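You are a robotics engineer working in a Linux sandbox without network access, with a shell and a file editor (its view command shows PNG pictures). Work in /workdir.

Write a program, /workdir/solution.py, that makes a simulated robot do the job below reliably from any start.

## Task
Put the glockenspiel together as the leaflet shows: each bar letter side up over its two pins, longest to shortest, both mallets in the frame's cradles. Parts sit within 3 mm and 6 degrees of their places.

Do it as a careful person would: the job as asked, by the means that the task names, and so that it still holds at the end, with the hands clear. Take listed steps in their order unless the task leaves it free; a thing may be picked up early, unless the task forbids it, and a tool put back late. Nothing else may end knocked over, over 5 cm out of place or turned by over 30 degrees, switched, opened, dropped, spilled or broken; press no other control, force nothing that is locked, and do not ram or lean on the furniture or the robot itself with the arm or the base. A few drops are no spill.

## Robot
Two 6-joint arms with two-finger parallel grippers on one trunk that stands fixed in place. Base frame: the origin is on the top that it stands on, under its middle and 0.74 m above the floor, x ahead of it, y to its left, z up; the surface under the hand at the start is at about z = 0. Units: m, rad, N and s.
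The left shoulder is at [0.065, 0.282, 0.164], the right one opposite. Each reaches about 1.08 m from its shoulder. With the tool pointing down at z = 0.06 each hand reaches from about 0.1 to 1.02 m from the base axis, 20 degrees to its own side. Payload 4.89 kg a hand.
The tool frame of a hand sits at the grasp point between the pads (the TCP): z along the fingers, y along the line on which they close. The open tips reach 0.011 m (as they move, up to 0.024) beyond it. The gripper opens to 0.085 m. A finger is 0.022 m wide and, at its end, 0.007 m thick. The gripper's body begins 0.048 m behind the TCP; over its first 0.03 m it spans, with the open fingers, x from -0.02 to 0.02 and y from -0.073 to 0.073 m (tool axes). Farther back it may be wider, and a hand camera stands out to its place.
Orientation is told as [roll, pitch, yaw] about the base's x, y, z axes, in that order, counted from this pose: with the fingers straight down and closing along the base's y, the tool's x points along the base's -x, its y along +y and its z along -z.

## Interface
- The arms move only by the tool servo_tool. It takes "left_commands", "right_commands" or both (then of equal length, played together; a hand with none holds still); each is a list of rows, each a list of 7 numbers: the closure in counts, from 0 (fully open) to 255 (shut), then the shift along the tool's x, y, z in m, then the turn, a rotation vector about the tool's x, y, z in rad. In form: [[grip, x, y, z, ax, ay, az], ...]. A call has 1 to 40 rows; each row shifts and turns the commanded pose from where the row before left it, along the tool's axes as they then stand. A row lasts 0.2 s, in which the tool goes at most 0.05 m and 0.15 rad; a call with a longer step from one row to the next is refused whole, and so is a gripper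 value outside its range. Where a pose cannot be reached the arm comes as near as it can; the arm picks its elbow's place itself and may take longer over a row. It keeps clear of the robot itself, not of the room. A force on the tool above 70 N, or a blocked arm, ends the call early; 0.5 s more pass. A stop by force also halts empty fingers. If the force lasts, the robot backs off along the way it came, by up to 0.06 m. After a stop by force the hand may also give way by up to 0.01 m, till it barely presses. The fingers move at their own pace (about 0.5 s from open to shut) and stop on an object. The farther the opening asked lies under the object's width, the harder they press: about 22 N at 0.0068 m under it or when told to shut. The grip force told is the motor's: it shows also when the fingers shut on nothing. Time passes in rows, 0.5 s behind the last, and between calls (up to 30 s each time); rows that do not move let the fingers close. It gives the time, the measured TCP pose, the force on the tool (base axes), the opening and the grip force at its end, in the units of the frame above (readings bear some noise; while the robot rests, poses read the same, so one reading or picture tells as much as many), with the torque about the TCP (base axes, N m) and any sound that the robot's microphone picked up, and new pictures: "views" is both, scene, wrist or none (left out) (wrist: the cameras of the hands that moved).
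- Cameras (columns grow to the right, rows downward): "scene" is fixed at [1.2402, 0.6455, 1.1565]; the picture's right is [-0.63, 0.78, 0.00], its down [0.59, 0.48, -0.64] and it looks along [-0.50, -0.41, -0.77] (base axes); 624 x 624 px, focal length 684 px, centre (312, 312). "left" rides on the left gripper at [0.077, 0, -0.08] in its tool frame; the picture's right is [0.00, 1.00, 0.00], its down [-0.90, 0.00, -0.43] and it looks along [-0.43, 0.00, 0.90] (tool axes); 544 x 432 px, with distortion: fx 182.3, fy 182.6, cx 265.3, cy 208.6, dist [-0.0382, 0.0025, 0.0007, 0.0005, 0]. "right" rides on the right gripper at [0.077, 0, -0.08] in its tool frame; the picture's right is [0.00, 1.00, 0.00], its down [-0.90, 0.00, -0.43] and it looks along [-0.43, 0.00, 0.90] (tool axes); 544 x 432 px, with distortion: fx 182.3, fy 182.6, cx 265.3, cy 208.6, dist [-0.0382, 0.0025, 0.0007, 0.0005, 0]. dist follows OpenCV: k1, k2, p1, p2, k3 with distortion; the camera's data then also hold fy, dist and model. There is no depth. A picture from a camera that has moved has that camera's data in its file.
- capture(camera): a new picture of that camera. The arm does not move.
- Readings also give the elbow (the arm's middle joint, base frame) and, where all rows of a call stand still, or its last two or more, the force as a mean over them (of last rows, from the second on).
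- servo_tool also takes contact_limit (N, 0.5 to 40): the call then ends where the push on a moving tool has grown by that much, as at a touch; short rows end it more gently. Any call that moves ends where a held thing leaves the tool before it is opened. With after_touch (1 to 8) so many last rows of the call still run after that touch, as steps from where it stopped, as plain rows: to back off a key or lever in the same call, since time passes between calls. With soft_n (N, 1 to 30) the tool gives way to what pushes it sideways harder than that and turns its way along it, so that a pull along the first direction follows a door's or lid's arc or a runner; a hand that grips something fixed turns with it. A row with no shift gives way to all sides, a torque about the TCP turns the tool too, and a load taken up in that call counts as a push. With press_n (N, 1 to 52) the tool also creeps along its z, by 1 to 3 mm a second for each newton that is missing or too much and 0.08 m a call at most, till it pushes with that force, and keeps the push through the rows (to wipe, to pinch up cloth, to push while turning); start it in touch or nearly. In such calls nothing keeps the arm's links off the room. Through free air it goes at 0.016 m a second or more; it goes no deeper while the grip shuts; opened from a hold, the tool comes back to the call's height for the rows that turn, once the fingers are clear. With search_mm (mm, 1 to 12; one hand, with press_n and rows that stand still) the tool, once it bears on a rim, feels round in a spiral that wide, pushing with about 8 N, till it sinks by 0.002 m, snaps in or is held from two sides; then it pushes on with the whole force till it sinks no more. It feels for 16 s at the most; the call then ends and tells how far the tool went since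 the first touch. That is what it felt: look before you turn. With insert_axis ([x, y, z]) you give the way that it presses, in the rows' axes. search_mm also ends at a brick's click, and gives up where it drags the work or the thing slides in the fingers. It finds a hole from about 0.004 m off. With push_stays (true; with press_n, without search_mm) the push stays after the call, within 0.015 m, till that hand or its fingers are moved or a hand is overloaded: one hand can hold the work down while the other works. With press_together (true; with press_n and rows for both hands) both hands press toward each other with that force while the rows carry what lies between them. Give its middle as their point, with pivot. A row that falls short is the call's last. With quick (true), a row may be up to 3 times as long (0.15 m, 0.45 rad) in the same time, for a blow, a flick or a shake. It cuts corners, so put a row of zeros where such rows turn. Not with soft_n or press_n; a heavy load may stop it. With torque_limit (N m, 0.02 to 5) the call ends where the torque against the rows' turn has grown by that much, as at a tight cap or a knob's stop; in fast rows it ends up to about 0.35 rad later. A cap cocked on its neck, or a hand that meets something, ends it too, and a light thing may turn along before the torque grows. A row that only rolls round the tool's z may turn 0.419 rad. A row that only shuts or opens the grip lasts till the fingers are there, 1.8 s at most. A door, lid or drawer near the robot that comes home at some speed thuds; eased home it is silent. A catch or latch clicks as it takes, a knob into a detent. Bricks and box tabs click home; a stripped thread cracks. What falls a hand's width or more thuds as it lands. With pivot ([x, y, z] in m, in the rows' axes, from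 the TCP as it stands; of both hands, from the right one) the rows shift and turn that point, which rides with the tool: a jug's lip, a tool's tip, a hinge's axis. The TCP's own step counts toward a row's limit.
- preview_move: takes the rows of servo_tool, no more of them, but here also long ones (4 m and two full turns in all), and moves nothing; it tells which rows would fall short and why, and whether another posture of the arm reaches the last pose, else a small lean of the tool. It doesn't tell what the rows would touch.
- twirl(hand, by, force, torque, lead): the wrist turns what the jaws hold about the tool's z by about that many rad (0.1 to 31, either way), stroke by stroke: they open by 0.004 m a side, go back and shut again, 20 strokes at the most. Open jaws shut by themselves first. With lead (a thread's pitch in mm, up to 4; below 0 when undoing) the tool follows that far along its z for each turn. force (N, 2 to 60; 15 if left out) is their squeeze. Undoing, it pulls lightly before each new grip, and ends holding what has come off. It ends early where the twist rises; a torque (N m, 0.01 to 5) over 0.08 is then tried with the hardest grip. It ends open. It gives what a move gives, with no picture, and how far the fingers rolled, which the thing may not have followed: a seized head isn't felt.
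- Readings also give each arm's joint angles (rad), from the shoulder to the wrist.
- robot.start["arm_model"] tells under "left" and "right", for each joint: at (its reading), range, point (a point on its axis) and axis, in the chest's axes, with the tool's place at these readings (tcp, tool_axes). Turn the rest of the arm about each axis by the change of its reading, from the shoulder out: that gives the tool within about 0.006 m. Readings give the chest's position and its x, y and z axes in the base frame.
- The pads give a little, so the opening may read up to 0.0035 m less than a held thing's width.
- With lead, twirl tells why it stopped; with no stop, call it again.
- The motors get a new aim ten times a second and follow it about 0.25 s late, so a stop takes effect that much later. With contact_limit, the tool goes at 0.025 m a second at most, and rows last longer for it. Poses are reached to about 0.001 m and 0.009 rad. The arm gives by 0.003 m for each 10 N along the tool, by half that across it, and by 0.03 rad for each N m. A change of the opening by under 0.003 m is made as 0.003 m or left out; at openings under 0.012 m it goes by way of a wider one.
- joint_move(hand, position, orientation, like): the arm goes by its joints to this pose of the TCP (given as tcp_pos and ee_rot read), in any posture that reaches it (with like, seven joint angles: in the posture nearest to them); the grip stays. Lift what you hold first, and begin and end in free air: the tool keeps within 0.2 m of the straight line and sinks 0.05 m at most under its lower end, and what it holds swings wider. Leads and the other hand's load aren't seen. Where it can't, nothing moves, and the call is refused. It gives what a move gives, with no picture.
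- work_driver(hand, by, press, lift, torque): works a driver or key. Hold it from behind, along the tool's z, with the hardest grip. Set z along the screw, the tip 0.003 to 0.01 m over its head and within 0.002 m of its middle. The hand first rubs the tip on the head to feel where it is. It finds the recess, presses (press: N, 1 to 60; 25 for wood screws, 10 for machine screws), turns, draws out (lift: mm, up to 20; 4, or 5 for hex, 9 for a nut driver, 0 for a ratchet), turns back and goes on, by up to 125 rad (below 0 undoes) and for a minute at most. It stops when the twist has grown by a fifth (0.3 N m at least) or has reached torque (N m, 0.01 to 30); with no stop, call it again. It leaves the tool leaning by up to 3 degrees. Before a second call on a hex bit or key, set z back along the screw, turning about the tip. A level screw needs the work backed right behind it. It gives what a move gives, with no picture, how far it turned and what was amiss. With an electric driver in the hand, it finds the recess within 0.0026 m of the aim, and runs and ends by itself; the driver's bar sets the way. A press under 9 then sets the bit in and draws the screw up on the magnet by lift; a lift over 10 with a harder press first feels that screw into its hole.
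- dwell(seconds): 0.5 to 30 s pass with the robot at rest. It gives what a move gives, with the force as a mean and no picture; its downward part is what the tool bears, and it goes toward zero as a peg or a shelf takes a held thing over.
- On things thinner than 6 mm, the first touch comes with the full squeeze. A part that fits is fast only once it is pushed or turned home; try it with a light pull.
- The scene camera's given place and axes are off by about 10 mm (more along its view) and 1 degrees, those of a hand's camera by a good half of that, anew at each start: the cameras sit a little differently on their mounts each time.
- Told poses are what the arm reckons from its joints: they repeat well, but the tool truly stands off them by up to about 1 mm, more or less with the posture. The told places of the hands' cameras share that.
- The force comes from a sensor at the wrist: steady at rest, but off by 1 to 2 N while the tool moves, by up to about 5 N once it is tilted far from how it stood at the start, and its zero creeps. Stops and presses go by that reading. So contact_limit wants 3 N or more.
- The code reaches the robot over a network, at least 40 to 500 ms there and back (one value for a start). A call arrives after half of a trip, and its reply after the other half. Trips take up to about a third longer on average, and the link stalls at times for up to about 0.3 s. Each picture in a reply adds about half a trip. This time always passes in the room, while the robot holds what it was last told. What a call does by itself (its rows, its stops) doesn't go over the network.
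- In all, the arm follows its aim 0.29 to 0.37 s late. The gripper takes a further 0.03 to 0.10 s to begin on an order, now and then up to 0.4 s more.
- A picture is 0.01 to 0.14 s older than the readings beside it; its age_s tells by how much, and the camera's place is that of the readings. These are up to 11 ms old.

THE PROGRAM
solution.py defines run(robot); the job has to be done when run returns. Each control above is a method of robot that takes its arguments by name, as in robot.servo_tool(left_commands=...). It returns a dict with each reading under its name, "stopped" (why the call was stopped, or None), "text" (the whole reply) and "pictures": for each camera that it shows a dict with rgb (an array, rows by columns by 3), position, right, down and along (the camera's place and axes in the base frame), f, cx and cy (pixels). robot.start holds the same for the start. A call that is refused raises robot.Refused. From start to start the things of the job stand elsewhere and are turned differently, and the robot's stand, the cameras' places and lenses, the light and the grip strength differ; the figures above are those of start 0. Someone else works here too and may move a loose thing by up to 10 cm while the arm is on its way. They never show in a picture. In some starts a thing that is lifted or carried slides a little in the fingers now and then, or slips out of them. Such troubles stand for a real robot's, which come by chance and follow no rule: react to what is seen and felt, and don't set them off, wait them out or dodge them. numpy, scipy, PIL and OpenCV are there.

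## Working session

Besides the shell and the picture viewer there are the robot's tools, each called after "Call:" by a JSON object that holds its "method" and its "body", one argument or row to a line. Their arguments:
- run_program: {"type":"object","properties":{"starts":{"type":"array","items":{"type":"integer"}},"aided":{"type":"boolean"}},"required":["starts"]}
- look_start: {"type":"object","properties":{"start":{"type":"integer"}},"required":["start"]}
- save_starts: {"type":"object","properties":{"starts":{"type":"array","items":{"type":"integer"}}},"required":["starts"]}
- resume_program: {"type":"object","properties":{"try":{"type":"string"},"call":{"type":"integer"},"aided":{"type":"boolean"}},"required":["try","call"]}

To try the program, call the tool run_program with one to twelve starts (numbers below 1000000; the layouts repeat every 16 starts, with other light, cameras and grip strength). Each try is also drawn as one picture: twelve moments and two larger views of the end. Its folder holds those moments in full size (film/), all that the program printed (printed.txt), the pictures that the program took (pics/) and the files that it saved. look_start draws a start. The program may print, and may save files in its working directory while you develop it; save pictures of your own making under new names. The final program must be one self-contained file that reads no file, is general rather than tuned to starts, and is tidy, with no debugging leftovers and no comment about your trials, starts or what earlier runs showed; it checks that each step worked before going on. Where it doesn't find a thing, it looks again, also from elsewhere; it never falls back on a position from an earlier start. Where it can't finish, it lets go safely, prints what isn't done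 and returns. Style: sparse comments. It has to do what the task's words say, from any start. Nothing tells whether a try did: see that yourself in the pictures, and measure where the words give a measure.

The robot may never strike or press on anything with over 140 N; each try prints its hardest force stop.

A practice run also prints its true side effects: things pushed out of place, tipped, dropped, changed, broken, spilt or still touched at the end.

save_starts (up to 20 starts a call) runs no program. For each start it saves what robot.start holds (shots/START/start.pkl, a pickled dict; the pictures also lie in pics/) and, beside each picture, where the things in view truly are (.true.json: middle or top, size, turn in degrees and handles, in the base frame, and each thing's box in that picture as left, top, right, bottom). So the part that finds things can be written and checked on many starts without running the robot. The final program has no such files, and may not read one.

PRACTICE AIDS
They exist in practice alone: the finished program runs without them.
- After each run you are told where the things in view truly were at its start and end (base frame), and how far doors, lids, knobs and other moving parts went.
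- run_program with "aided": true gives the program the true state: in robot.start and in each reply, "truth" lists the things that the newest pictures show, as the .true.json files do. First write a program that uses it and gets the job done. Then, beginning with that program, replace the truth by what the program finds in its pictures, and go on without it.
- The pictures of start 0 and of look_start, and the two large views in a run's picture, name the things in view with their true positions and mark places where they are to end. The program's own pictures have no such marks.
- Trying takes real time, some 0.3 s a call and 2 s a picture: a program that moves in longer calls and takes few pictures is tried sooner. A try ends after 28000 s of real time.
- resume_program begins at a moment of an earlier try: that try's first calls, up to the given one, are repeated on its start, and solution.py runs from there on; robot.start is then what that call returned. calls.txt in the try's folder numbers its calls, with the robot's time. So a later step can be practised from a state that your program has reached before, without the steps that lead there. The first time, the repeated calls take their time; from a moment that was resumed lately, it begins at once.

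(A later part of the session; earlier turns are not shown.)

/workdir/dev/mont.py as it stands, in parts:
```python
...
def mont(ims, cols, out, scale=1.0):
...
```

```bash
cd /workdir; cat src/b_vision.py; cat dev/base.py dev/t1.py dev/t2.py dev/t3.py dev/mont.py
```

```text
# ---------------------------------------------------------------- pictures

class View:
    """One picture of a hand camera, with the tool's pose and the fingers that hide parts of it."""

    def __init__(self, picture, tool, mount, opening):
        self.rgb = cv2.GaussianBlur(picture['rgb'].astype(np.float32), (0, 0), 0.5)
        self.hsv = cv2.cvtColor(cv2.GaussianBlur(self.rgb, (0, 0), 0.8) / 255, cv2.COLOR_RGB2HSV)
        self.focal = np.array([picture['f'], picture.get('fy', picture['f'])])
        self.centre = np.array([picture['cx'], picture['cy']])
        self.lens = np.array(picture.get('dist', np.zeros(5)), float)
        self.tool = tool
        self.hand = placed(tool, gripper_boxes(opening))
        self.remount(mount)

    def remount(self, mount):
        self.camera = self.tool @ mount
        self.eye = self.camera[:3, 3]
        self.spots = None

    def project(self, points):
        q = (points - self.eye) @ self.camera[:3, :3]
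        depth = np.maximum(q[..., 2], 0.3 * np.hypot(q[..., 0], q[..., 1]) + 1e-6)
        x, y = q[..., 0] / depth, q[..., 1] / depth
        k1, k2, p1, p2, k3 = self.lens
        r2 = x * x + y * y
        gain = 1 + r2 * (k1 + r2 * (k2 + r2 * k3))
        return np.stack([x * gain + 2 * p1 * x * y + p2 * (r2 + 2 * x * x),
                         y * gain + p1 * (r2 + 2 * y * y) + 2 * p2 * x * y], -1) * self.focal + self.centre

    def shows(self, points, hiding=()):
        pixels = self.project(points)
        inside = ((pixels > 3) & (pixels < np.array(self.rgb.shape[1::-1]) - 4)).all(-1)
        return inside & ~blocked(self.hand + list(hiding), self.eye, points)

    def at(self, image, points):
        return sample(image, self.project(points))

    def flat(self, image, centre, radius, cell):
        """The image laid onto the level plane through centre: its grid of points, values and what is in sight."""
        steps = np.arange(-radius, radius + cell / 2, cell)
        grid = np.stack([*np.meshgrid(steps, steps, indexing='ij'), np.zeros((len(steps),) * 2)], -1) + centre
        shown = cv2.resize(self.shows(grid[::4, ::4]).astype(np.uint8), grid.shape[:2], interpolation=cv2.INTER_NEAREST)
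        return grid, self.at(image, grid), shown

    def paint(self, name):
        """How much each pixel looks like that paint, from 0 to 1."""
        limits = np.array(PAINTS[name], float)
        hue = (self.hsv[..., 0] - limits.mean() + 180) % 360 - 180 + limits.mean()
        return (np.interp(hue, limits, [0, 1, 1, 0]) * np.interp(self.hsv[..., 1], [0.08, 0.3], [0, 1])
                * np.interp(self.hsv[..., 2], [0.08, 0.18], [0, 1])).astype(np.float32)

    def darkness(self):
        value = self.hsv[..., 2]
        return np.interp(value / (cv2.GaussianBlur(value, (0, 0), 10) + 0.01), [0.5, 0.95], [1, 0]).astype(np.float32)

    def dark_spots(self):
        """Where rays to hole-sized dark spots meet the bars' usual height, and how dark each is."""
        if self.spots is None:
            radius = min(1.5 * self.eye[2], 0.45)
            grid, value, shown = self.flat(np.log(self.rgb.max(-1) + 10), np.r_[self.eye[:2], 0.026], radius, 0.001)
            smooth = cv2.GaussianBlur(value, (0, 0), 1.2)
            ring = np.min([np.roll(smooth, step, (0, 1)) for step in
                           ((7, 0), (-7, 0), (0, 7), (0, -7), (5, 5), (5, -5), (-5, 5), (-5, -5))], 0)
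            depth = (ring - cv2.GaussianBlur(value, (0, 0), 1.8)) * shown
            peaks = (depth >= cv2.dilate(depth, np.ones((9, 9), np.uint8))) & (depth > 0.06)
            best = np.argsort(-depth[peaks])[:150]
            self.spots = grid[peaks][best], depth[peaks][best]
        return self.spots


def sample(image, pixels):
    flat = pixels.reshape(-1, 2).astype(np.float32)
    rows = np.resize(flat, (len(flat) // 1024 + 1, 1024, 2))
    values = cv2.remap(image, rows, None, cv2.INTER_LINEAR, borderMode=cv2.BORDER_REPLICATE)
    return values.reshape(-1, *image.shape[2:])[:len(flat)].reshape(pixels.shape[:-1] + image.shape[2:])


def match_stencil(view, image, stencil, size, centre, radius, turns, count, cell=0.002):
    """The best level poses of a stencil(x, y) of weights, in the plane through centre."""
    grid, plane, shown = view.flat(image, centre, radius + size, cell)
    steps = np.arange(-round(size / cell), round(size / cell) + 1) * cell
    x, y = np.meshgrid(steps, steps, indexing='ij')
    best, best_turn = np.full(plane.shape, -np.inf, np.float32), np.zeros(plane.shape)
    for turn in turns:
        weights = stencil(x * np.cos(turn) + y * np.sin(turn), y * np.cos(turn) - x * np.sin(turn))
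        up, down = np.maximum(weights, 0), np.maximum(-weights, 0)
        kernel = (up / up.sum() - down / down.sum()).astype(np.float32)
        score = cv2.filter2D(plane * shown, -1, kernel, borderType=cv2.BORDER_CONSTANT)
        best_turn[score > best] = turn
        best = np.maximum(best, score)
    best[np.linalg.norm(grid - centre, axis=-1) > radius] = 0
    found = []
    while len(found) < count and best.max() > 0.1:
        peak = np.unravel_index(best.argmax(), best.shape)
        found.append(motion(*grid[peak], rz=best_turn[peak]))
        best[np.linalg.norm(grid - grid[peak], axis=-1) < 0.02] = 0
    return found


# ---------------------------------------------------------------- fitting outlines to edges

def find_edges(view, thing, pose, reach, hiding=()):
    """For each visible mark of the thing, the picture's edge across it within reach pixels."""
    marks = thing.marks(carry(inverse(pose), view.eye))
    points, normals = carry(pose, marks.points), marks.normals @ pose[:3, :3].T
    keep = view.shows(points, hiding) & view.shows(points + 0.002 * normals, hiding)
    marks, points, normals = chosen(marks, keep), points[keep], normals[keep]
    pixels = view.project(points)
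    along = view.project(points + 1e-4 * marks.tangents @ pose[:3, :3].T) - pixels
    across = unit(along[:, ::-1] * [-1, 1])
    across *= np.sign((across * (view.project(points + 1e-4 * normals) - pixels)).sum(1))[:, None]
    offsets = np.arange(-reach - 1, reach + 1.01, 0.25)
    strips = sample(view.rgb, pixels[:, None] + across[:, None] * offsets[:, None])
    level = thing.unlike(strips, view.at(view.rgb, carry(pose, marks.inner))[:, None])
    slope = level[:, 4:] - level[:, :-4]
    before, middle, after = slope[:, :-2], slope[:, 1:-1], slope[:, 2:]
    offsets = offsets[3:-3]
    merit = (middle * (middle >= before) * (middle >= after) * (middle > thing.faintest)
             * np.exp(-0.5 * (offsets / reach) ** 2) / (1 + 8 * level[:, 1:-5]))
    pick = np.arange(len(points)), merit.argmax(1)
    bend = np.minimum(before[pick] - 2 * middle[pick] + after[pick], -1e-9)
    offset = offsets[pick[1]] + np.clip(0.125 * (before[pick] - after[pick]) / bend, -0.2, 0.2)
    return Edges(view, marks.points, pixels + across * offset[:, None], across, marks.group, merit[pick] > 0)


def misfit(edges, pose):
    gap = edges.view.project(carry(pose, edges.points)) - edges.pixels
    return (gap * edges.normals).sum(1) * edges.found


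def fit_outline(views, thing, guess, slack, reaches=(4, 3, 2, 1.5, 1.5), hiding=()):
    """Moves the guess onto the pictures' edges; slack is its uncertainty along and about its own axes."""
    def errors(step):
        return np.concatenate([misfit(e, guess @ motion(*step)) for e in edges])

    slack, change = np.array(slack, float), np.zeros(6)
    for reach in reaches:
        edges = [find_edges(view, thing, guess @ motion(*change), reach, hiding) for view in views]
        for _ in range(3):
            error = errors(change)
            slopes = np.column_stack([(errors(change + 1e-6 * axis) - error) / 1e-6 for axis in np.eye(6)])
            weighted = slopes.T / (1 + (error / (0.3 * reach)) ** 2)
            change -= np.linalg.solve(weighted @ slopes + np.diag(slack ** -2.0),
                                      weighted @ error + change / slack ** 2)
    good = (np.abs(errors(change)) < 0.8) & np.concatenate([e.found for e in edges])
    group = np.concatenate([e.group for e in edges])
    support = {name: (int(good[group == name].sum()), int((group == name).sum())) for name in thing.groups}
    return Fit(guess @ motion(*change), support)


def share(fit, *groups):
    good, seen = np.sum([fit.support[name] for name in groups], 0)
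    return good / max(seen, 1)


def unlike_colour(strips, inner):
    """Distance from the thing's own colour, in which mere shading counts less."""
    shade = ((strips - inner) * unit(inner)).sum(-1)
    distance = np.sqrt(np.maximum(((strips - inner) ** 2).sum(-1) - 0.5 * shade ** 2, 0))
    return distance / (np.linalg.norm(inner, axis=-1) + 20)


# ---------------------------------------------------------------- the things

class Frame:
    groups = ('felt', 'pin', 'cradle')
    faintest = 0.025

    def __init__(self):
        self.pose = None
        self.pins = np.array([[side * HOLE_AT * length, BAR_PITCH * (k - 6), 0]
                              for k, length in enumerate(BAR_LENGTHS) for side in (-1, 1)])
        self.felts = [Box(motion(side * 0.0359, 0, FELT_TOP - 0.001, rz=side * 0.059), np.array([0.005, 0.2003, 0.001]))
                      for side in (-1, 1)]
        self.cradles = []
        for x in CRADLE_X:
            for y in ((side * CRADLE_Y - 0.005, side * CRADLE_Y + 0.005) for side in (-1, 1)):
                self.cradles += [span((x - 0.009, x + 0.009), y, (0.0095, CRADLE_FLOOR)),
                                 span((x - 0.009, x - 0.0045), y, (CRADLE_FLOOR, CRADLE_TOP)),
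                                 span((x + 0.0045, x + 0.009), y, (CRADLE_FLOOR, CRADLE_TOP))]
        self.wood = [Box(felt.pose @ motion(z=-FELT_TOP / 2), np.array([0.006, 0.2, FELT_TOP / 2 - 0.001]))
                     for felt in self.felts]
        self.wood += [span((-0.059, 0.133), (-0.212, -0.2), (0, 0.04)), span((-0.036, 0.133), (0.2, 0.212), (0, 0.04)),
                      span((0.08, 0.133), (-0.2, 0.2), (0, 0.0095))]

    @staticmethod
    def stencil(x, y):
        off = np.abs(np.abs(x) - 0.0359 + 0.059 * y)
        felts = (np.abs(y) < 0.2) * ((off < 0.005) - 1.0 * (off > 0.008) * (off < 0.016))
        return felts - 4.0 * (np.abs(np.abs(y) - 0.208) < 0.005) * (off < 0.005)

    def marks(self, eye):
        marks = joined([part for box in self.felts for part in silhouette(box, eye, 0.004, 'felt')]
                       + [part for box in self.cradles for part in silhouette(box, eye, 0.003, 'cradle')])
        unseen = blocked(self.wood, eye, marks.points)
        for gap in (0.0003, 0.002):
            unseen |= blocked(self.felts + self.cradles, eye, marks.points + gap * marks.normals, through=True)
        parts = [chosen(marks, ~unseen)]
        pins = self.pins[np.linalg.norm((self.pins - eye)[:, :2], axis=1) > 0.03]
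        sideways = unit(np.cross([0, 0, 1], pins - eye))
        for height in (0.049, 0.0525, 0.0545, 0.0565):
            for normals in (sideways, -sideways):
                points = pins + [0, 0, height] + PIN_RADIUS * normals
                parts.append(marks_of(points, (0, 0, 1), normals, PIN_RADIUS, 'pin'))
        return joined(parts)

    @staticmethod
    def unlike(strips, inner):
        light = strips.mean(-1) / 255
        return light - light.min(1, keepdims=True)


class Bar:
    """Its x runs along it toward the top of its letter, its z out of the face that lies up."""
    groups = ('side', 'end', 'hole', 'other hole')
    faintest = 0.015
    unlike = staticmethod(unlike_colour)

    def __init__(self, slot):
        self.paint = list(PAINTS)[slot % 7]
        self.name = f"{'long' if slot < 7 else 'short'} {self.paint} bar"
        self.half = np.array([BAR_LENGTHS[slot], BAR_WIDTH, BAR_HEIGHT]) / 2
        self.hole = HOLE_AT * BAR_LENGTHS[slot]
        self.boxes = [Box(np.eye(4), self.half)]
        self.seat = motion(0, BAR_PITCH * (slot - 6), FELT_TOP + self.half[2], rz=np.pi)
        self.pose = None

    def stencil(self, x, y):
        beyond, beside = np.abs(x) - self.half[0], np.abs(y) - self.half[1]
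        inside = (beyond < 0) & (beside < -0.001) & (np.abs(x) > 0.008)
        return (inside * (1.0 + (beyond > -0.012)) - (beyond < 0) * (beside > 0.002) * (beside < 0.008)
                - 3.0 * (beyond > 0.002) * (beyond < 0.012) * (beside < 0))

    def marks(self, eye):
        length, width, top = self.half
        along = np.arange(0.010, length - 0.002, 0.004)
        parts = []
        for side, name in ((1, 'hole'), (-1, 'other hole')):
            parts += [
                marks_of([(x, side * width, top) for x in (*along, *-along)], (1, 0, 0), (0, side, 0), 0.0035, 'side'),
                marks_of([(side * length, y, top) for y in np.linspace(-0.008, 0.008, 7)], (0, 1, 0), (side, 0, 0),
                         0.0035, 'end'),
                marks_of([side * self.hole, 0, top] + HOLE_RADIUS * SPOKES, np.cross(SPOKES, (0, 0, 1)), -SPOKES,
                         0.0035, name)]
        return joined(parts)

    def painted(self, view, pose, hiding=()):
        spots = carry(pose, [(x, y, self.half[2]) for x in np.linspace(-0.9, 0.9, 14) * self.half[0]
                             for y in (-0.007, 0.007)])
        spots = spots[view.shows(spots, hiding)]
        if len(spots) < 8:
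            return False
        colours = view.at(view.rgb, spots)
        vivid = colours[np.argsort(colours.min(1) / (colours.max(1) + 1))[:len(spots) // 2]]
        hue, saturation, _ = cv2.cvtColor(np.median(vivid, 0)[None, None] / 255, cv2.COLOR_RGB2HSV)[0, 0]
        first, full, last_full, last = PAINTS[self.paint]
        return saturation > 0.12 and (hue - (first + full) / 2) % 360 < (last + last_full - first - full) / 2

    def credit(self, view, fit, hiding=()):
        """How well a fit bears this bar out, from 0 to 1."""
        if fit.support['side'][1] < 16 or not self.painted(view, fit.pose, hiding):
            return 0.0
        holes = sorted(min(fit.support[name][0] / 12, 1) for name in ('hole', 'other hole'))
        return (share(fit, 'side') + min(fit.support['end'][0] / 12, 1) + 1.3 * holes[0] + 0.7 * holes[1]) / 4

    def guesses(self, view):
        """Poses that pairs of dark spots with this paint between them suggest, the likeliest first."""
        spots, depth = view.dark_spots()
        i, j = np.triu_indices(len(spots), 1)
        scale = 2 * self.hole / np.linalg.norm(spots[i] - spots[j], axis=1)
        ends = [view.eye + (spots[k] - view.eye) * scale[:, None] for k in (i, j)]
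        found = []
        for n in np.flatnonzero((ends[0][:, 2] > -0.02) & (ends[0][:, 2] < 0.08)):
            a, b = ends[0][n], ends[1][n]
            pose = motion(*(a + b) / 2, rz=np.arctan2(*(a - b)[1::-1])) @ motion(z=-self.half[2])
            if self.painted(view, pose):
                face = view.at(view.rgb, carry(pose, [(x, y, self.half[2]) for x in np.linspace(-0.9, 0.9, 10) * self.half[0]
                                                      for y in (-0.0075, 0.0075)]))
                spread = np.linalg.norm(face - np.median(face, 0), axis=1).mean() / (face.mean() + 10)
                found.append((min(depth[i[n]], depth[j[n]], 0.5) / (spread + 0.1), pose))
        return [pose for _, pose in sorted(found, key=lambda entry: -entry[0])]
import pickle
import numpy as np
from scipy.spatial.transform import Rotation as Rot

DOWN = np.diag([-1.0, 1.0, -1.0])

def tool_rot(yaw, pitch=0.0, roll=0.0):
    return Rot.from_euler('xyz', [roll, pitch, yaw]).as_matrix() @ DOWN

class Dev:
    def __init__(self, robot):
        self.robot = robot
        self.r = robot.start
        self.grip = {'left': 0, 'right': 0}
        self.log = []
    def pose(self, h):
        return np.array(self.r[h + '_tcp_pos']), Rot.from_euler('xyz', self.r[h + '_ee_rot']).as_matrix() @ DOWN
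    def rows(self, h, p, R, step=0.045, turn=0.14):
        p0, R0 = self.pose(h)
        rv = Rot.from_matrix(R0.T @ R).as_rotvec()
        n = int(max(1, np.ceil(np.linalg.norm(p - p0) / step), np.ceil(np.linalg.norm(rv) / turn)))
        out = []
        for i in range(n):
            Ri = R0 @ Rot.from_rotvec(rv * i / n).as_matrix()
            out.append([self.grip[h], *(Ri.T @ (p - p0) / n), *(rv / n)])
        return [[float(x) for x in r] for r in out]
    def move(self, h, p, R, step=0.045, **kw):
        rows = self.rows(h, np.array(p, float), R, step)
        self.r = self.robot.servo_tool(**{h + '_commands': rows}, views='none', **kw)
        q, Q = self.pose(h)
        print(h, 'move', np.round(p, 4), 'err', np.round((q - p) * 1000, 1), np.round(Rot.from_matrix(Q @ R.T).as_rotvec(), 3), self.r['stopped'], 't', self.r['time_s'], 'F', self.r[h + '_force'])
    def setgrip(self, h, g, n=3):
        self.grip[h] = g
        self.r = self.robot.servo_tool(**{h + '_commands': [[g, 0, 0, 0, 0, 0, 0]] * n}, views='none')
        print(h, 'grip', g, self.r[h + '_gripper_width'], self.r[h + '_finger_force'], self.r[h+'_force'])
    def snap(self, cam, tag=''):
        r = self.robot.capture(camera=cam)
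        self.log.append(dict(tag=tag, cam=cam, pic=r['pictures'][cam], r={k: v for k, v in self.r.items() if k != 'pictures'}, c={k: v for k, v in r.items() if k != 'pictures'}))
        pickle.dump(self.log, open('log.pkl', 'wb'))
        return r
import sys,pickle,json,time; sys.path.insert(0,'dev')
exec(open('src/a_model.py').read()+open('src/b_vision.py').read())
from mont import mont
DOWN=np.diag([-1.,1,-1])
def mk(st,h,pic=None):
    p=pic or st['pictures'][h]
    tool=pose_of(st[h+'_tcp_pos'],Rotation.from_euler('xyz',st[h+'_ee_rot']).as_matrix()@DOWN)
    cam=pose_of(p['position'],Rotation.from_matrix(np.column_stack([p['right'],p['down'],p['along']])).as_matrix())
    return View(p,tool,inverse(tool)@cam,st[h+'_gripper_width'])
if __name__=='__main__':
  for s in map(int,sys.argv[1:]):
    st=pickle.load(open(f'shots/{s}/start.pkl','rb'))
    T={t['name'].replace(' tone',''):t for t in json.load(open(f'shots/{s}/pics/000_scene.true.json'))['things']}
    for h in ('right','left'):
        v=mk(st,h); t0=time.time()
        for k in range(13):
            b=Bar(k); t=T[b.name]
            if (t['centre'][1]>0)!=(h=='left') or not v.shows(np.array([t['centre']])-[[0.012,0,0]]).all(): continue
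            c=search_plane(v,v.paint(b.paint),b,np.array([0.48,0.33 if h=='left' else -0.33,0.025]),0.3,3,np.radians(np.arange(0,180,5)))
            out=[]
            for sc,g in c:
                f=fit_outline([v],b,g@motion(z=-0.002),[.01,.01,.01,.02,.03,.1])
                e=np.linalg.norm(f.pose[:2,3]-t['centre'][:2])
                out.append(f"{'*' if e<0.018 else ' '}{sc:.2f} s{share(f,'side'):.2f} e{share(f,'end'):.2f} h{share(f,'hole'):.2f} {share(f,'other hole'):.2f} p{b.painted(v,f.pose):.2f} z{f.pose[2,3]*1000:.0f}")
                if e<0.018: hs=np.median(sample(v.hsv,v.project(carry(f.pose,[(x,.007,.003) for x in np.linspace(-.04,.04,9)]))),0)
            print(s,b.name[:9].ljust(9),np.round(hs,2),' | '.join(out))
        print(time.time()-t0)
import sys; sys.path.insert(0,'dev')
from t1 import *
import t1
L=pickle.load(open('runs/004_start0/log.pkl','rb'))
cal=pickle.load(open('dev/cal0.pkl','rb'))
T={t['name'].replace(' tone',''):t for t in json.load(open(f'shots/0/pics/000_scene.true.json'))['things']}
def view(l):
    h=l['cam']; p=l['pic']; st=l['r']
    cam=pose_of(p['position'],Rotation.from_matrix(np.column_stack([p['right'],p['down'],p['along']])).as_matrix())
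    M=np.array([[0,1,0],[-0.903,0,-0.4298],[-0.4298,0,0.903]]).T; M=Rotation.from_matrix(M).as_matrix()
    mount=pose_of([0.0768,0,-0.0797],M); tool=cam@inverse(mount)
    return View(p,tool,mount@motion(*cal[h][0]),st[h+'_gripper_width'])
for SH in (0.8,0.5,0):
  t1.SH=SH
  E=[];G={g:[] for g in Bar.groups}
  for l in L[:15]:
    v=view(l); h=l['cam']
    for k in range(13):
        b=Bar(k); t=T[b.name]
        g=motion(*(np.array(t['centre'])+[-.001,-.0005,0]),rz=np.radians(t['yaw']+90))
        if not v.shows(carry(g,[[b.half[0],0,0],[-b.half[0],0,0]])).all() or np.linalg.norm(v.eye-g[:3,3])>0.2: continue
        f=fit_outline([v],b,g@motion(0.001,0.001,0.002),[.01,.01,.01,.02,.1,.1])
        f0=fit_outline([v],b,g,[.01,.01,.00001,.00001,.00001,.1])
        e=find_edges(v,b,f0.pose,1.5,()); m=misfit(e,f0.pose)
        for n in G: G[n]+=list(m[(e.group==n)&e.found])
        E.append(np.r_[motion_between(f0.pose,f.pose)*1000,[share(f,n) for n in b.groups]])
  E=np.array(E); print(SH,len(E),np.round(E.mean(0),2),np.round(E.std(0),2),np.round(E.min(0)[6:],2),{n:(round(np.median(G[n]),2),round(np.std(G[n]),2)) for n in G})
import sys; sys.path.insert(0,'dev')
from t1 import *
good=[];bad=[];miss=[]
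for s in range(16):
    st=pickle.load(open(f'shots/{s}/start.pkl','rb'))
    T={t['name'].replace(' tone',''):t for t in json.load(open(f'shots/{s}/pics/000_scene.true.json'))['things']}
    for h in ('right','left'):
        v=mk(st,h); t0=time.time()
        for k in range(13):
            b=Bar(k); t=T[b.name]
            g=motion(*t['centre'],rz=np.radians(t['yaw']+90))
            vis=v.shows(carry(g,[[b.half[0]+.01,.02,0],[-b.half[0]-.01,.02,0],[b.half[0]+.01,-.02,0],[-b.half[0]-.01,-.02,0]])).all() and np.linalg.norm((v.eye-g[:3,3])[:2])<0.3
            got=False
            for r,g in enumerate(b.guesses(v)[:3]):
                f=fit_outline([v],b,g,[.01,.01,.01,.02,.03,.1],(2,1.5,1.5)); c=b.credit(v,f)
                if np.linalg.norm(f.pose[:2,3]-t['centre'][:2])<0.022: got=True; good.append((round(c,2),r,s,h,b.name))
                else: bad.append((round(c,2),r,s,h,b.name,np.round(f.pose[:3,3],3)))
            if vis and not got: miss.append((s,h,b.name))
        t1_=time.time()
        F=Frame(); t=T['glockenspiel frame']; g=motion(*t['centre'][:2],rz=np.radians(t['yaw']-90))@motion(-0.0368)
        c=match_stencil(v,v.darkness(),F.stencil,0.22,np.array([0.42,0,FELT_TOP]),0.25,np.radians(np.arange(-30,31,2)),2)
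        o=[]
        for q in c:
            f=fit_outline([v],F,q@motion(z=-FELT_TOP),[.01,.01,.008,.01,.01,.05]); o.append((np.round(motion_between(g,f.pose)[[0,1,2,5]]*1000),[round(share(f,n),2) for n in F.groups],sum(x[0] for x in f.support.values())))
        print(s,h,round(t1_-t0,1),round(time.time()-t1_,1),o[0] if o else None, o[1][1:] if len(o)>1 else None)
print(len(good),sorted(good)[:12]); print(len(bad),sorted(bad,key=lambda x:-x[0])[:10]); print(miss); print(np.bincount([g[1] for g in good]))
import cv2, numpy as np, sys
def mont(ims, cols, out, scale=1.0):
    ims=[cv2.resize(i,None,fx=scale,fy=scale,interpolation=cv2.INTER_CUBIC if scale>1 else cv2.INTER_AREA) if scale!=1 else i for i in ims]
    h=max(i.shape[0] for i in ims); w=max(i.shape[1] for i in ims)
    rows=(len(ims)+cols-1)//cols
    M=np.zeros((rows*h,cols*w,3),np.uint8)
    for k,i in enumerate(ims):
        M[k//cols*h:k//cols*h+i.shape[0],k%cols*w:k%cols*w+i.shape[1]]=i
    cv2.imwrite(out,M)
```

View /workdir/v/s0big.png

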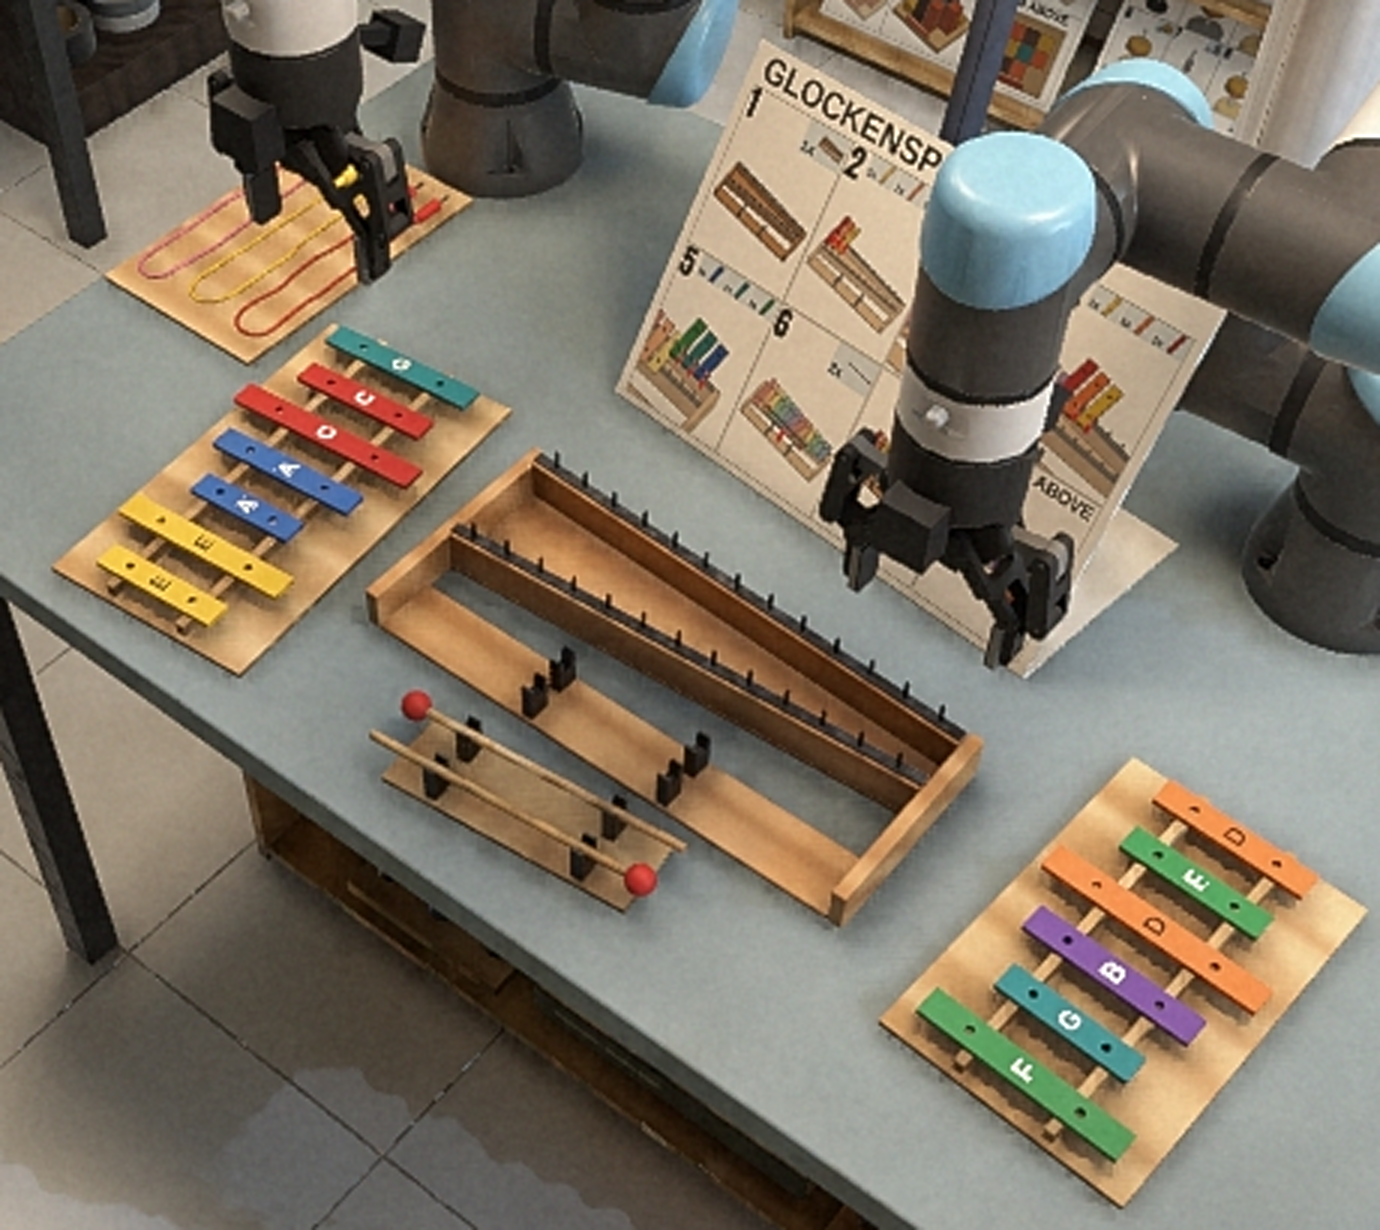

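```bash
cd /workdir; cat dev/e2.py dev/m2.py dev/m3.py; ls runs/004_start0 runs/004_start0/pics | head -80; cat runs/004_start0/printed.txt | tail -60; cat shots/0/pics/000_scene.true.json | head -c 3500
```

```text
def run(robot):
    d = Dev(robot)
    T = {t['name']: t for t in robot.start['truth']}
    fx, fy, _ = T['glockenspiel frame']['centre']
    for h, nm in (('right', 'long blue tone bar'), ('left', 'long orange tone bar')):
        bx, by, _ = T[nm]['centre']
        for (x, y, z, yaw) in [(0.05, 0, 0.2, 0), (0.0, 0, 0.1, 0), (0.1, 0, 0.1, 0), (0.0, 0, 0.1, 1.57), (0.0, 0.06, 0.07, 1.57), (0.05, 0.0, 0.1, 0), (0.0, -0.03, 0.1, -1.57), (0, 0, 0.2, 0)]:
            d.move(h, [bx + x, by + y, z], tool_rot(yaw))
            if z != 0.2 or x: d.snap(h)
    h = 'right'
    t = T['long red tone bar']
    bx, by, _ = t['centre']
    yaw = np.radians(t['yaw'] + 360 - 90)
    d.grip[h] = 140
    d.move(h, [bx, by, 0.08], tool_rot(yaw)); d.snap(h)
    d.move(h, [bx, by, 0.043], tool_rot(yaw), step=0.01); d.snap(h)
    d.setgrip(h, 255); d.snap(h)
    d.move(h, [bx, by, 0.12], tool_rot(yaw), step=0.02); d.snap(h)
    d.move(h, [fx - 0.045, fy - 0.18, 0.12], tool_rot(0)); d.snap(h)
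    d.move(h, [fx - 0.045, fy - 0.18, 0.092], tool_rot(0), step=0.01); d.snap(h)
    d.move(h, [fx - 0.045, fy - 0.09, 0.092], tool_rot(0), step=0.02); d.snap(h)
    d.move(h, [fx - 0.045, fy - 0.09, 0.12], tool_rot(0))
    d.move(h, [bx, by, 0.12], tool_rot(yaw))
    d.move(h, [bx, by, 0.05], tool_rot(yaw), step=0.02)
    d.move(h, [bx, by, 0.035], tool_rot(yaw), step=0.003, contact_limit=4)
    print(d.r['text'])
    d.setgrip(h, 140)
    d.move(h, [bx, by, 0.2], tool_rot(yaw))
    d.move(h, [0.5, -0.35, 0.25], tool_rot(0))
    h = 'left'
    d.grip[h] = 255
    d.move(h, [fx, fy + 0.1, 0.2], tool_rot(-1.57))
    for (x, y, z, yaw) in [(-0.06, 0.1, 0.1, -1.57), (-0.08, 0.06, 0.09, -1.57), (-0.08, 0.0, 0.09, -1.57), (-0.0, -0.13, 0.09, -1.57), (-0.0, -0.13, 0.09, 0), (-0.06, -0.16, 0.1, 0), (0.05, 0.17, 0.09, 0), (0.0, 0.13, 0.09, 1.57), (0.07, -0.0, 0.08, 1.57), (0.1, -0.05, 0.08, 0)]:
        d.move(h, [fx + x, fy + y, z], tool_rot(yaw))
        d.snap(h)
    for i in range(4):
        d.move(h, [fx + 0.1, fy, 0.1], tool_rot(0))
import sys; sys.path.insert(0,'dev')
from geo import *
from mont import mont
L=pickle.load(open('runs/004_start0/log.pkl','rb'))
T=[t for t in pickle.load(open('runs/004_start0/log.pkl','rb'))[0]['r']['truth']]
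import json
T=json.load(open('shots/0/pics/000_scene.true.json'))['things']
bars=[t for t in T if 'bar' in t['name']]
def holes(t):
    a=np.radians(t['yaw']); ax=np.array([-np.sin(a),np.cos(a),0]); c=np.array(t['centre'])+[0,0,0.003]
    return [c+ax*s*0.276*t['size'][1] for s in (1,-1)]
def find(cam,P,reach):
    res=0.0004; n=int((reach+0.007)/res)
    o=P-np.array([n*res,n*res,0])
    im=cam.ortho(o,[1,0,0],[0,1,0],2*n+1,2*n+1,res).astype(np.float32)
    if (im.sum(-1)==0).mean()>0.01: return None
    Y,X=np.mgrid[-17:18,-17:18]; r=np.hypot(X,Y)*res
    kin=(r<0.003).astype(np.float32); kout=((r>0.0042)&(r<0.0065)).astype(np.float32)
    g=np.log(im.max(-1)+8)
    s=cv2.filter2D(g,-1,kout/kout.sum()-kin/kin.sum())
    s[:17]=0;s[-17:]=0;s[:,:17]=0;s[:,-17:]=0
    y,x=np.unravel_index(s.argmax(),s.shape)
    if s[y,x]<0.5: return None
    p=im[y-17:y+18,x-17:x+18]; ring=np.median(p[kout>0],0)
    if np.linalg.norm(p[kout>0]-ring,axis=1).mean()>22: return None
    dd=np.linalg.norm(p-ring,axis=-1); w=np.clip((dd-20)/ (0.5*np.median(dd[kin>0])),0,1)*(r<0.0052)
    cx=(w*X).sum()/w.sum(); cy=(w*Y).sum()/w.sum()
    return cam.project(o+np.array([(x+cx)*res,(y+cy)*res,0])), 2*np.sqrt(w.sum()/np.pi)*res
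out={}
for h,idx in (('right',range(7)),('left',range(7,14))):
    cams=[Cam(L[i]['pic']) for i in idx]
    bs=[t for t in bars if (t['centre'][1]>0)==(h=='left')]
    P0=np.array([p for t in bs for p in holes(t)])
    d=np.zeros(6); P=P0.copy()
    for it,reach in enumerate((0.009,0.003,0.002)):
        obs=[];dia=[]
        for ci,c in enumerate(cams):
            c.set(d)
            for pi,p in enumerate(P):
                if np.linalg.norm(p-c.p)>0.3: continue
                f=find(c,p,reach)
                if f is not None and f[0][1]<240: obs.append((ci,pi,f[0])); dia.append(f[1])
        def res(x):
            for c in cams: c.set(x[:6])
            Q=np.c_[x[7:].reshape(-1,2),np.full(len(P),x[6])]
            return np.concatenate([cams[ci].project(Q[pi])-uv for ci,pi,uv in obs]+[(Q-P0).ravel()*10,[(x[6]-0.026)*1e4]])
        r=least_squares(res,np.r_[d,P[0,2],P[:,:2].ravel()],loss='soft_l1',f_scale=0.3,x_scale=0.001)
        d=r.x[:6]; P=np.c_[r.x[7:].reshape(-1,2),np.full(len(P),r.x[6])]
        print(h,len(obs),np.round(d*1000,2),'z',r.x[6],'rms',np.sqrt(np.mean(r.fun[:2*len(obs)]**2)),'med',np.median(abs(r.fun[:2*len(obs)])),'dia',np.median(dia))
    print('sd',np.round(np.sqrt(np.diag(np.linalg.inv(r.jac.T@r.jac)))[:7]*1000*0.15,2))
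    for k,t in enumerate(bs):
        a,b=P[2*k],P[2*k+1]
        print(t['name'],t['size'][1],np.round(np.linalg.norm(a-b)*1000,2),np.round(np.linalg.norm(a-b)/t['size'][1],3),np.round(((a+b)/2-t['centre'])*1000,1))
    out[h]=(d,r.x[6]-0.026)
pickle.dump(out,open('dev/cal0.pkl','wb'))
import sys; sys.path.insert(0,'dev')
from geo import *
from mont import mont
cal=pickle.load(open('dev/cal0.pkl','rb'))
A=pickle.load(open('runs/003_start0/log.pkl','rb'))[:14]; B=pickle.load(open('runs/004_start0/log.pkl','rb'))[21:]
cams=[Cam(l['pic'],cal['left'][0]) for l in A+B]
if __name__=='__main__':
    ims=[]
    for i,z in ((2,0.045),(4,0.045),(5,0.045)):
        im=cams[i].ortho([0.35,-0.13,z],[0,1,0],[1,0,0],1500,720 if i==2 else 440,0.0003)[...,::-1].copy()
        im=(255*(im/255.)**0.6).astype(np.uint8)
        for k in range(0,1500,100): cv2.putText(im,f'{-130+k*0.3:.0f}',(k,12),0,0.4,(0,0,255)); cv2.line(im,(k,0),(k,20),(0,0,255))
        for k in range(100,700,100): cv2.putText(im,f'{350+k*0.3:.0f}',(0,k),0,0.4,(0,0,255)); cv2.line(im,(0,k),(20,k),(0,0,255))
        ims.append(im)
    cv2.imwrite('v/a.png',np.vstack(ims))
runs/004_start0:
calls.txt
film
film.png
log.pkl
pics
printed.txt
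solution.py

runs/004_start0/pics:
000_left.json
000_left.png
000_right.json
000_right.png
000_scene.json
000_scene.png
002_right.json
002_right.png
004_right.json
004_right.png
006_right.json
006_right.png
009_right.json
009_right.png
011_right.json
011_right.png
013_right.json
013_right.png
016_right.json
016_right.png
020_left.json
020_left.png
022_left.json
022_left.png
024_left.json
024_left.png
027_left.json
027_left.png
029_left.json
029_left.png
031_left.json
031_left.png
034_left.json
034_left.png
038_right.json
038_right.png
040_right.json
040_right.png
042_right.json
042_right.png
045_right.json
045_right.png
047_right.json
047_right.png
049_right.json
049_right.png
052_right.json
052_right.png
064_left.json
064_left.png
067_left.json
067_left.png
069_left.json
069_left.png
071_left.json
071_left.png
074_left.json
074_left.png
076_left.json
076_left.png
078_left.json
078_left.png
081_left.json
081_left.png
083_left.json
083_left.png
086_left.json
086_left.png
right move [ 0.499 -0.29   0.1  ] err [0.2 0.  0.7] [-0.     0.002  0.003] None t 16.2 F [-0.5, -0.2, -0.1]
right move [ 0.499 -0.26   0.2  ] err [-0.6  0.8  0.6] [-0.004 -0.007 -0.003] None t 19.5 F [-0.6, 0.1, 0.0]
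left move [0.491 0.467 0.2  ] err [-0.4 -0.3  0. ] [-0.003  0.     0.   ] None t 21.3 F [-0.2, -0.2, 0.0]
left move [0.441 0.467 0.1  ] err [0.7 1.  0.7] [-0.002  0.     0.   ] None t 22.8 F [-0.5, 0.3, 0.6]
left move [0.541 0.467 0.1  ] err [ 0.1 -0.5 -0.4] [ 0.009  0.002 -0.   ] None t 24.3 F [-0.4, 0.4, -0.2]
left move [0.441 0.467 0.1  ] err [ 0.   0.  -0.2] [-0.002 -0.004  0.001] None t 27.6 F [-0.9, 0.4, -0.4]
left move [0.441 0.527 0.07 ] err [-0.3 -0.3  0. ] [-0.005 -0.002  0.003] None t 28.9 F [-0.5, 0.3, -0.3]
left move [0.491 0.467 0.1  ] err [ 0.6  0.  -0.6] [ 0.007  0.009 -0.002] None t 32.2 F [-0.6, 0.9, -0.4]
left move [0.441 0.437 0.1  ] err [-0.6 -0.1 -0.2] [-0.004  0.    -0.004] None t 35.5 F [0.1, 0.4, -0.1]
left move [0.441 0.467 0.2  ] err [-0.2 -0.5  0.7] [ 0.    -0.009  0.   ] None t 38.8 F [-0.2, 0.5, -0.6]
right move [ 0.451 -0.264  0.08 ] err [-0.2  0.2  0.2] [-0.002  0.004  0.004] None t 42.0 F [-0.4, -0.1, 1.0]
right move [ 0.451 -0.264  0.043] err [ 0.3 -0.2  0.1] [ 0.003  0.002 -0.005] None t 43.7 F [-0.3, 0.6, 0.8]
right grip 255 0.0221 22.2 [-0.5, 0.5, 0.2]
right move [ 0.451 -0.264  0.12 ] err [-0.2 -0.1  0.4] [ 0.002 -0.002  0.005] None t 47.3 F [0.0, 0.0, -0.5]
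right move [ 0.419 -0.087  0.12 ] err [ 0.2  0.3 -0.9] [-0.005  0.002  0.   ] None t 50.6 F [-0.5, 0.0, -0.4]
right move [ 0.419 -0.087  0.092] err [ 0.3 -0.1  0.1] [-0.002 -0.004 -0.   ] None t 52.2 F [-0.5, 0.0, -0.1]
right move [0.419 0.003 0.092] err [ 0.1 -0.2  0.4] [ 0.005  0.002 -0.   ] None t 54.1 F [-0.4, 0.1, -0.4]
right move [0.419 0.003 0.12 ] err [-0.4 -0.3 -0.1] [-0.003  0.002  0.   ] None t 55.3 F [-0.3, 0.7, -0.8]
right move [ 0.451 -0.264  0.12 ] err [-0.4  0.4 -0.1] [ 0.003 -0.004 -0.003] None t 58.5 F [0.0, 0.5, -0.2]
right move [ 0.451 -0.264  0.05 ] err [ 0.  -0.1 -0.3] [-0.001  0.004 -0.004] None t 60.0 F [-0.1, -0.1, -0.6]
right move [ 0.451 -0.264  0.035] err [-0.1 -0.5  8. ] [-0.002  0.002  0.005] stopped in row 5 (right hand): the force on the tool changed by as much as was asked; the commanded pose now lies on the row's line, as far along as the tool got t 61.5 F [-0.4, 0.2, 1.2]
time_s: 61.5
left_tcp_pos: [0.4408, 0.4664, 0.2005]
left_ee_rot: [0.0, -0.009, -0.002]
left_force: [-0.2, 0.6, -0.8]
left_ft_torque: [-0.09, -0.02, -0.01]
left_gripper_width: 0.0852
left_finger_force: 0.0
left_joint angles: [-0.48, -0.265, 0.0, 2.18, 1.922, 1.567, -0.482]
left_elbow: [-0.036, 0.3621, 0.5741]
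right_tcp_pos: [0.4509, -0.2645, 0.043]
right_ee_rot: [0.002, 0.002, 1.663]
right_force: [-0.4, 0.2, 1.2]
right_ft_torque: [-0.02, -0.07, 0.01]
right_gripper_width: 0.0221
right_finger_force: 22.1
right_joint angles: [0.056, 0.113, 0.0, 2.332, 2.443, 1.573, -1.607]
right_elbow: [0.1078, -0.41, 0.586]
right joints allow a turn about the tool's z of: [4.538, -1.396]
chest position: [0.0, 0.0, 0.1639]
chest axes: [[1.0, 0.0, 0.0], [0.0, 1.0, 0.0], [0.0, 0.0, 1.0]]
stopped in row 5 (right hand): the force on the tool changed by as much as was asked; the commanded pose now lies on the row's line, as far along as the tool got
right grip 140 0.0384 0.0 [-0.3, 0.3, 0.8]
right move [ 0.451 -0.264  0.2  ] err [-0.8  0.   0.7] [-0.002 -0.005 -0.003] None t 64.7 F [-0.4, 0.2, 0.0]
right move [ 0.5  -0.35  0.25] err [ 0.8  0.3 -0.6] [ 0.004  0.003 -0.   ] None t 67.8 F [-0.3, 0.2, 0.5]
left move [0.464 0.193 0.2  ] err [-0.2 -0.4 -0.3] [ 0.002  0.002 -0.001] None t 71.1 F [-0.8, 0.5, -0.3]
left move [0.404 0.193 0.1  ] err [0.1 0.2 0.5] [-0.005 -0.    -0.001] None t 72.5 F [0.0, 0.5, -0.1]
left move [0.384 0.153 0.09 ] err [-0.1  0.1 -1.4] [ 0.004 -0.005  0.001] None t 73.8 F [-0.6, 0.5, 0.0]
left move [0.384 0.093 0.09 ] err [ 0.6 -0.2  0. ] [-0.     0.002  0.001] None t 75.1 F [-0.5, 1.1, 0.0]
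left move [ 0.464 -0.037  0.09 ] err [-0.5 -0.2  0.4] [-0.     0.003  0.001] None t 76.8 F [-0.9, 0.8, -0.4]
left move [ 0.464 -0.037  0.09 ] err [-0.5 -0.1  0.3] [-0.    -0.002 -0.003] None t 80.2 F [-0.9, 1.0, -0.6]
left move [ 0.404 -0.067  0.1  ] err [ 0.4 -0.1  0.6] [-0.    -0.004 -0.003] None t 81.7 F [-0.4, 0.7, -0.3]
left move [0.514 0.263 0.09 ] err [-1.3  0.9 -0.7] [-0.003  0.004  0.004] None t 84.3 F [-0.4, 0.4, -0.7]
left move [0.464 0.223 0.09 ] err [0. 0. 0.] [ 0.005 -0.     0.001] None t 87.6 F [-0.2, 0.5, 0.0]
left move [0.534 0.093 0.08 ] err [-0.2 -0.3 -0.6] [ 0.007  0.002 -0.001] None t 89.3 F [-0.5, 1.1, 0.4]
left move [0.564 0.043 0.08 ] err [0.2 0.5 0.7] [-0.005  0.     0.   ] None t 92.6 F [-0.5, 0.7, 0.0]
left move [0.564 0.093 0.1  ] err [-0.2  0.1 -0.1] [-0.007 -0.002 -0.   ] None t 94.0 F [-0.2, -0.3, -0.3]
left move [0.564 0.093 0.1  ] err [-0.1 -0.1  0.1] [ 0.007 -0.002  0.002] None t 94.9 F [-0.1, 0.4, 0.0]
left move [0.564 0.093 0.1  ] err [-0.1 -0.1  0.1] [0.    0.005 0.   ] None t 95.9 F [-0.2, 0.2, -0.1]
left move [0.564 0.093 0.1  ] err [-0.1  0.   0. ] [-0.005  0.     0.   ] None t 96.8 F [-0.3, -0.1, -0.3]
{"time_s": 0.0, "things": [{"name": "glockenspiel frame", "centre": [0.464, 0.093, 0.031], "size": [0.424, 0.192, 0.061], "yaw": 90.0, "tilt": 0, "foot_top_z": [0.0, 0.061], "box": [232, 239, 438, 399]}, {"name": "long red tone bar", "centre": [0.451, -0.264, 0.023], "size": [0.022, 0.173, 0.006], "yaw": -175.0, "tilt": 0, "foot_top_z": [0.02, 0.026], "box": [188, 218, 251, 253]}, {"name": "long orange tone bar", "centre": [0.441, 0.467, 0.023], "size": [0.022, 0.164, 0.006], "yaw": 176.0, "tilt": 0, "foot_top_z": [0.02, 0.026], "box": [457, 371, 535, 429]}, {"name": "long yellow tone bar", "centre": [0.595, -0.251, 0.023], "size":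 [0.022, 0.154, 0.006], "yaw": -175.0, "tilt": 0, "foot_top_z": [0.02, 0.026], "box": [149, 255, 208, 290]}, {"name": "long green tone bar", "centre": [0.584, 0.457, 0.023], "size": [0.022, 0.15, 0.006], "yaw": 176.0, "tilt": 0, "foot_top_z": [0.02, 0.026], "box": [415, 419, 489, 478]}, {"name": "long teal tone bar", "centre": [0.356, -0.272, 0.023], "size": [0.022, 0.142, 0.006], "yaw": -175.0, "tilt": 0, "foot_top_z": [0.02, 0.026], "box": [218, 199, 270, 227]}, {"name": "long blue tone bar", "centre": [0.499, -0.26, 0.023], "size": [0.022, 0.134, 0.006], "yaw": -175.0, "tilt": 0, "foot_top_z": [0.02, 0.026], "box": [181, 232, 231, 262]}, {"name": "long purple tone bar", "centre": [0.488, 0.463, 0.023], "size": [0.022, 0.126, 0.006], "yaw": 176.0, "tilt": 0, "foot_top_z": [0.02, 0.026], "box": [450, 392, 512, 439]}, {"name": "short red tone bar", "centre": [0.404, -0.268, 0.023], "size": [0.022, 0.123, 0.006], "yaw": -175.0, "tilt": 0, "foot_top_z": [0.02, 0.026], "box": [209, 211, 255, 237]}, {"name": "short orange tone bar", "centre": [0.345, 0.474, 0.023], "size": [0.022, 0.116, 0.006], "yaw": 176.0, "tilt": 0, "foot_top_z": [0.02, 0.026], "box": [494, 350, 550, 390]}, {"name": "short yellow tone bar", "centre": [0.643, -0.247, 0.023], "size": [0.022, 0.109, 0.006], "yaw": -175.0, "tilt": 0, "foot_top_z": [0.02, 0.026], "box": [142, 271, 186, 300]}, {"name": "short green tone bar", "centre": [0.393, 0.47, 0.023], "size": [0.022, 0.106, 0.006], "yaw": 176.0, "tilt": 0, "foot_top_z": [0.02, 0.026], "box": [483, 365, 535, 404]}, {"name": "short teal tone bar", "centre": [0.536, 0.46, 0.023], "size": [0.022, 0.1, 0.006], "yaw": 176.0, "tilt": 0, "foot_top_z": [0.02, 0.026], "box": [441, 411, 492, 452]}, {"name": "short blue tone bar", "centre": [0.547, -0.256, 0.023], "size":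 [0.022, 0.095, 0.006], "yaw": -175.0, "tilt": 0, "foot_top_z": [0.02, 0.026], "box": [173, 248, 211, 271]}, {"name": "red-headed mallet", "centre": [0.638, 0.086, 0.031], "size": [0.23, 0.022, 0.022], "yaw": 96.0, "tilt": 12, "foot_top_z": [0.018, 0.045], "box": [233, 333, 329, 389]}, {"name": "red-headed mallet", "centre": [0.601, 0.083, 0.031], "size": [0.23, 0.022, 0.022], "yaw": -84.0, "tilt": 12, "foot_top_z": [0.018, 0.045], "box": [244, 320, 339, 374]}]}
```

```bash
cd /workdir; python -c "
import sys; sys.path.insert(0,'dev')
from mont import mont; import cv2
mont([cv2.imread(f'runs/004_start0/pics/{n}.png') for n in ['038_right','042_right','049_right','052_right','083_left','086_left']],3,'v/a.png',1.0)"; ls runs/004_start0/pics | tail -8
```

```text
078_left.json
078_left.png
081_left.json
081_left.png
083_left.json
083_left.png
086_left.json
086_left.png
```

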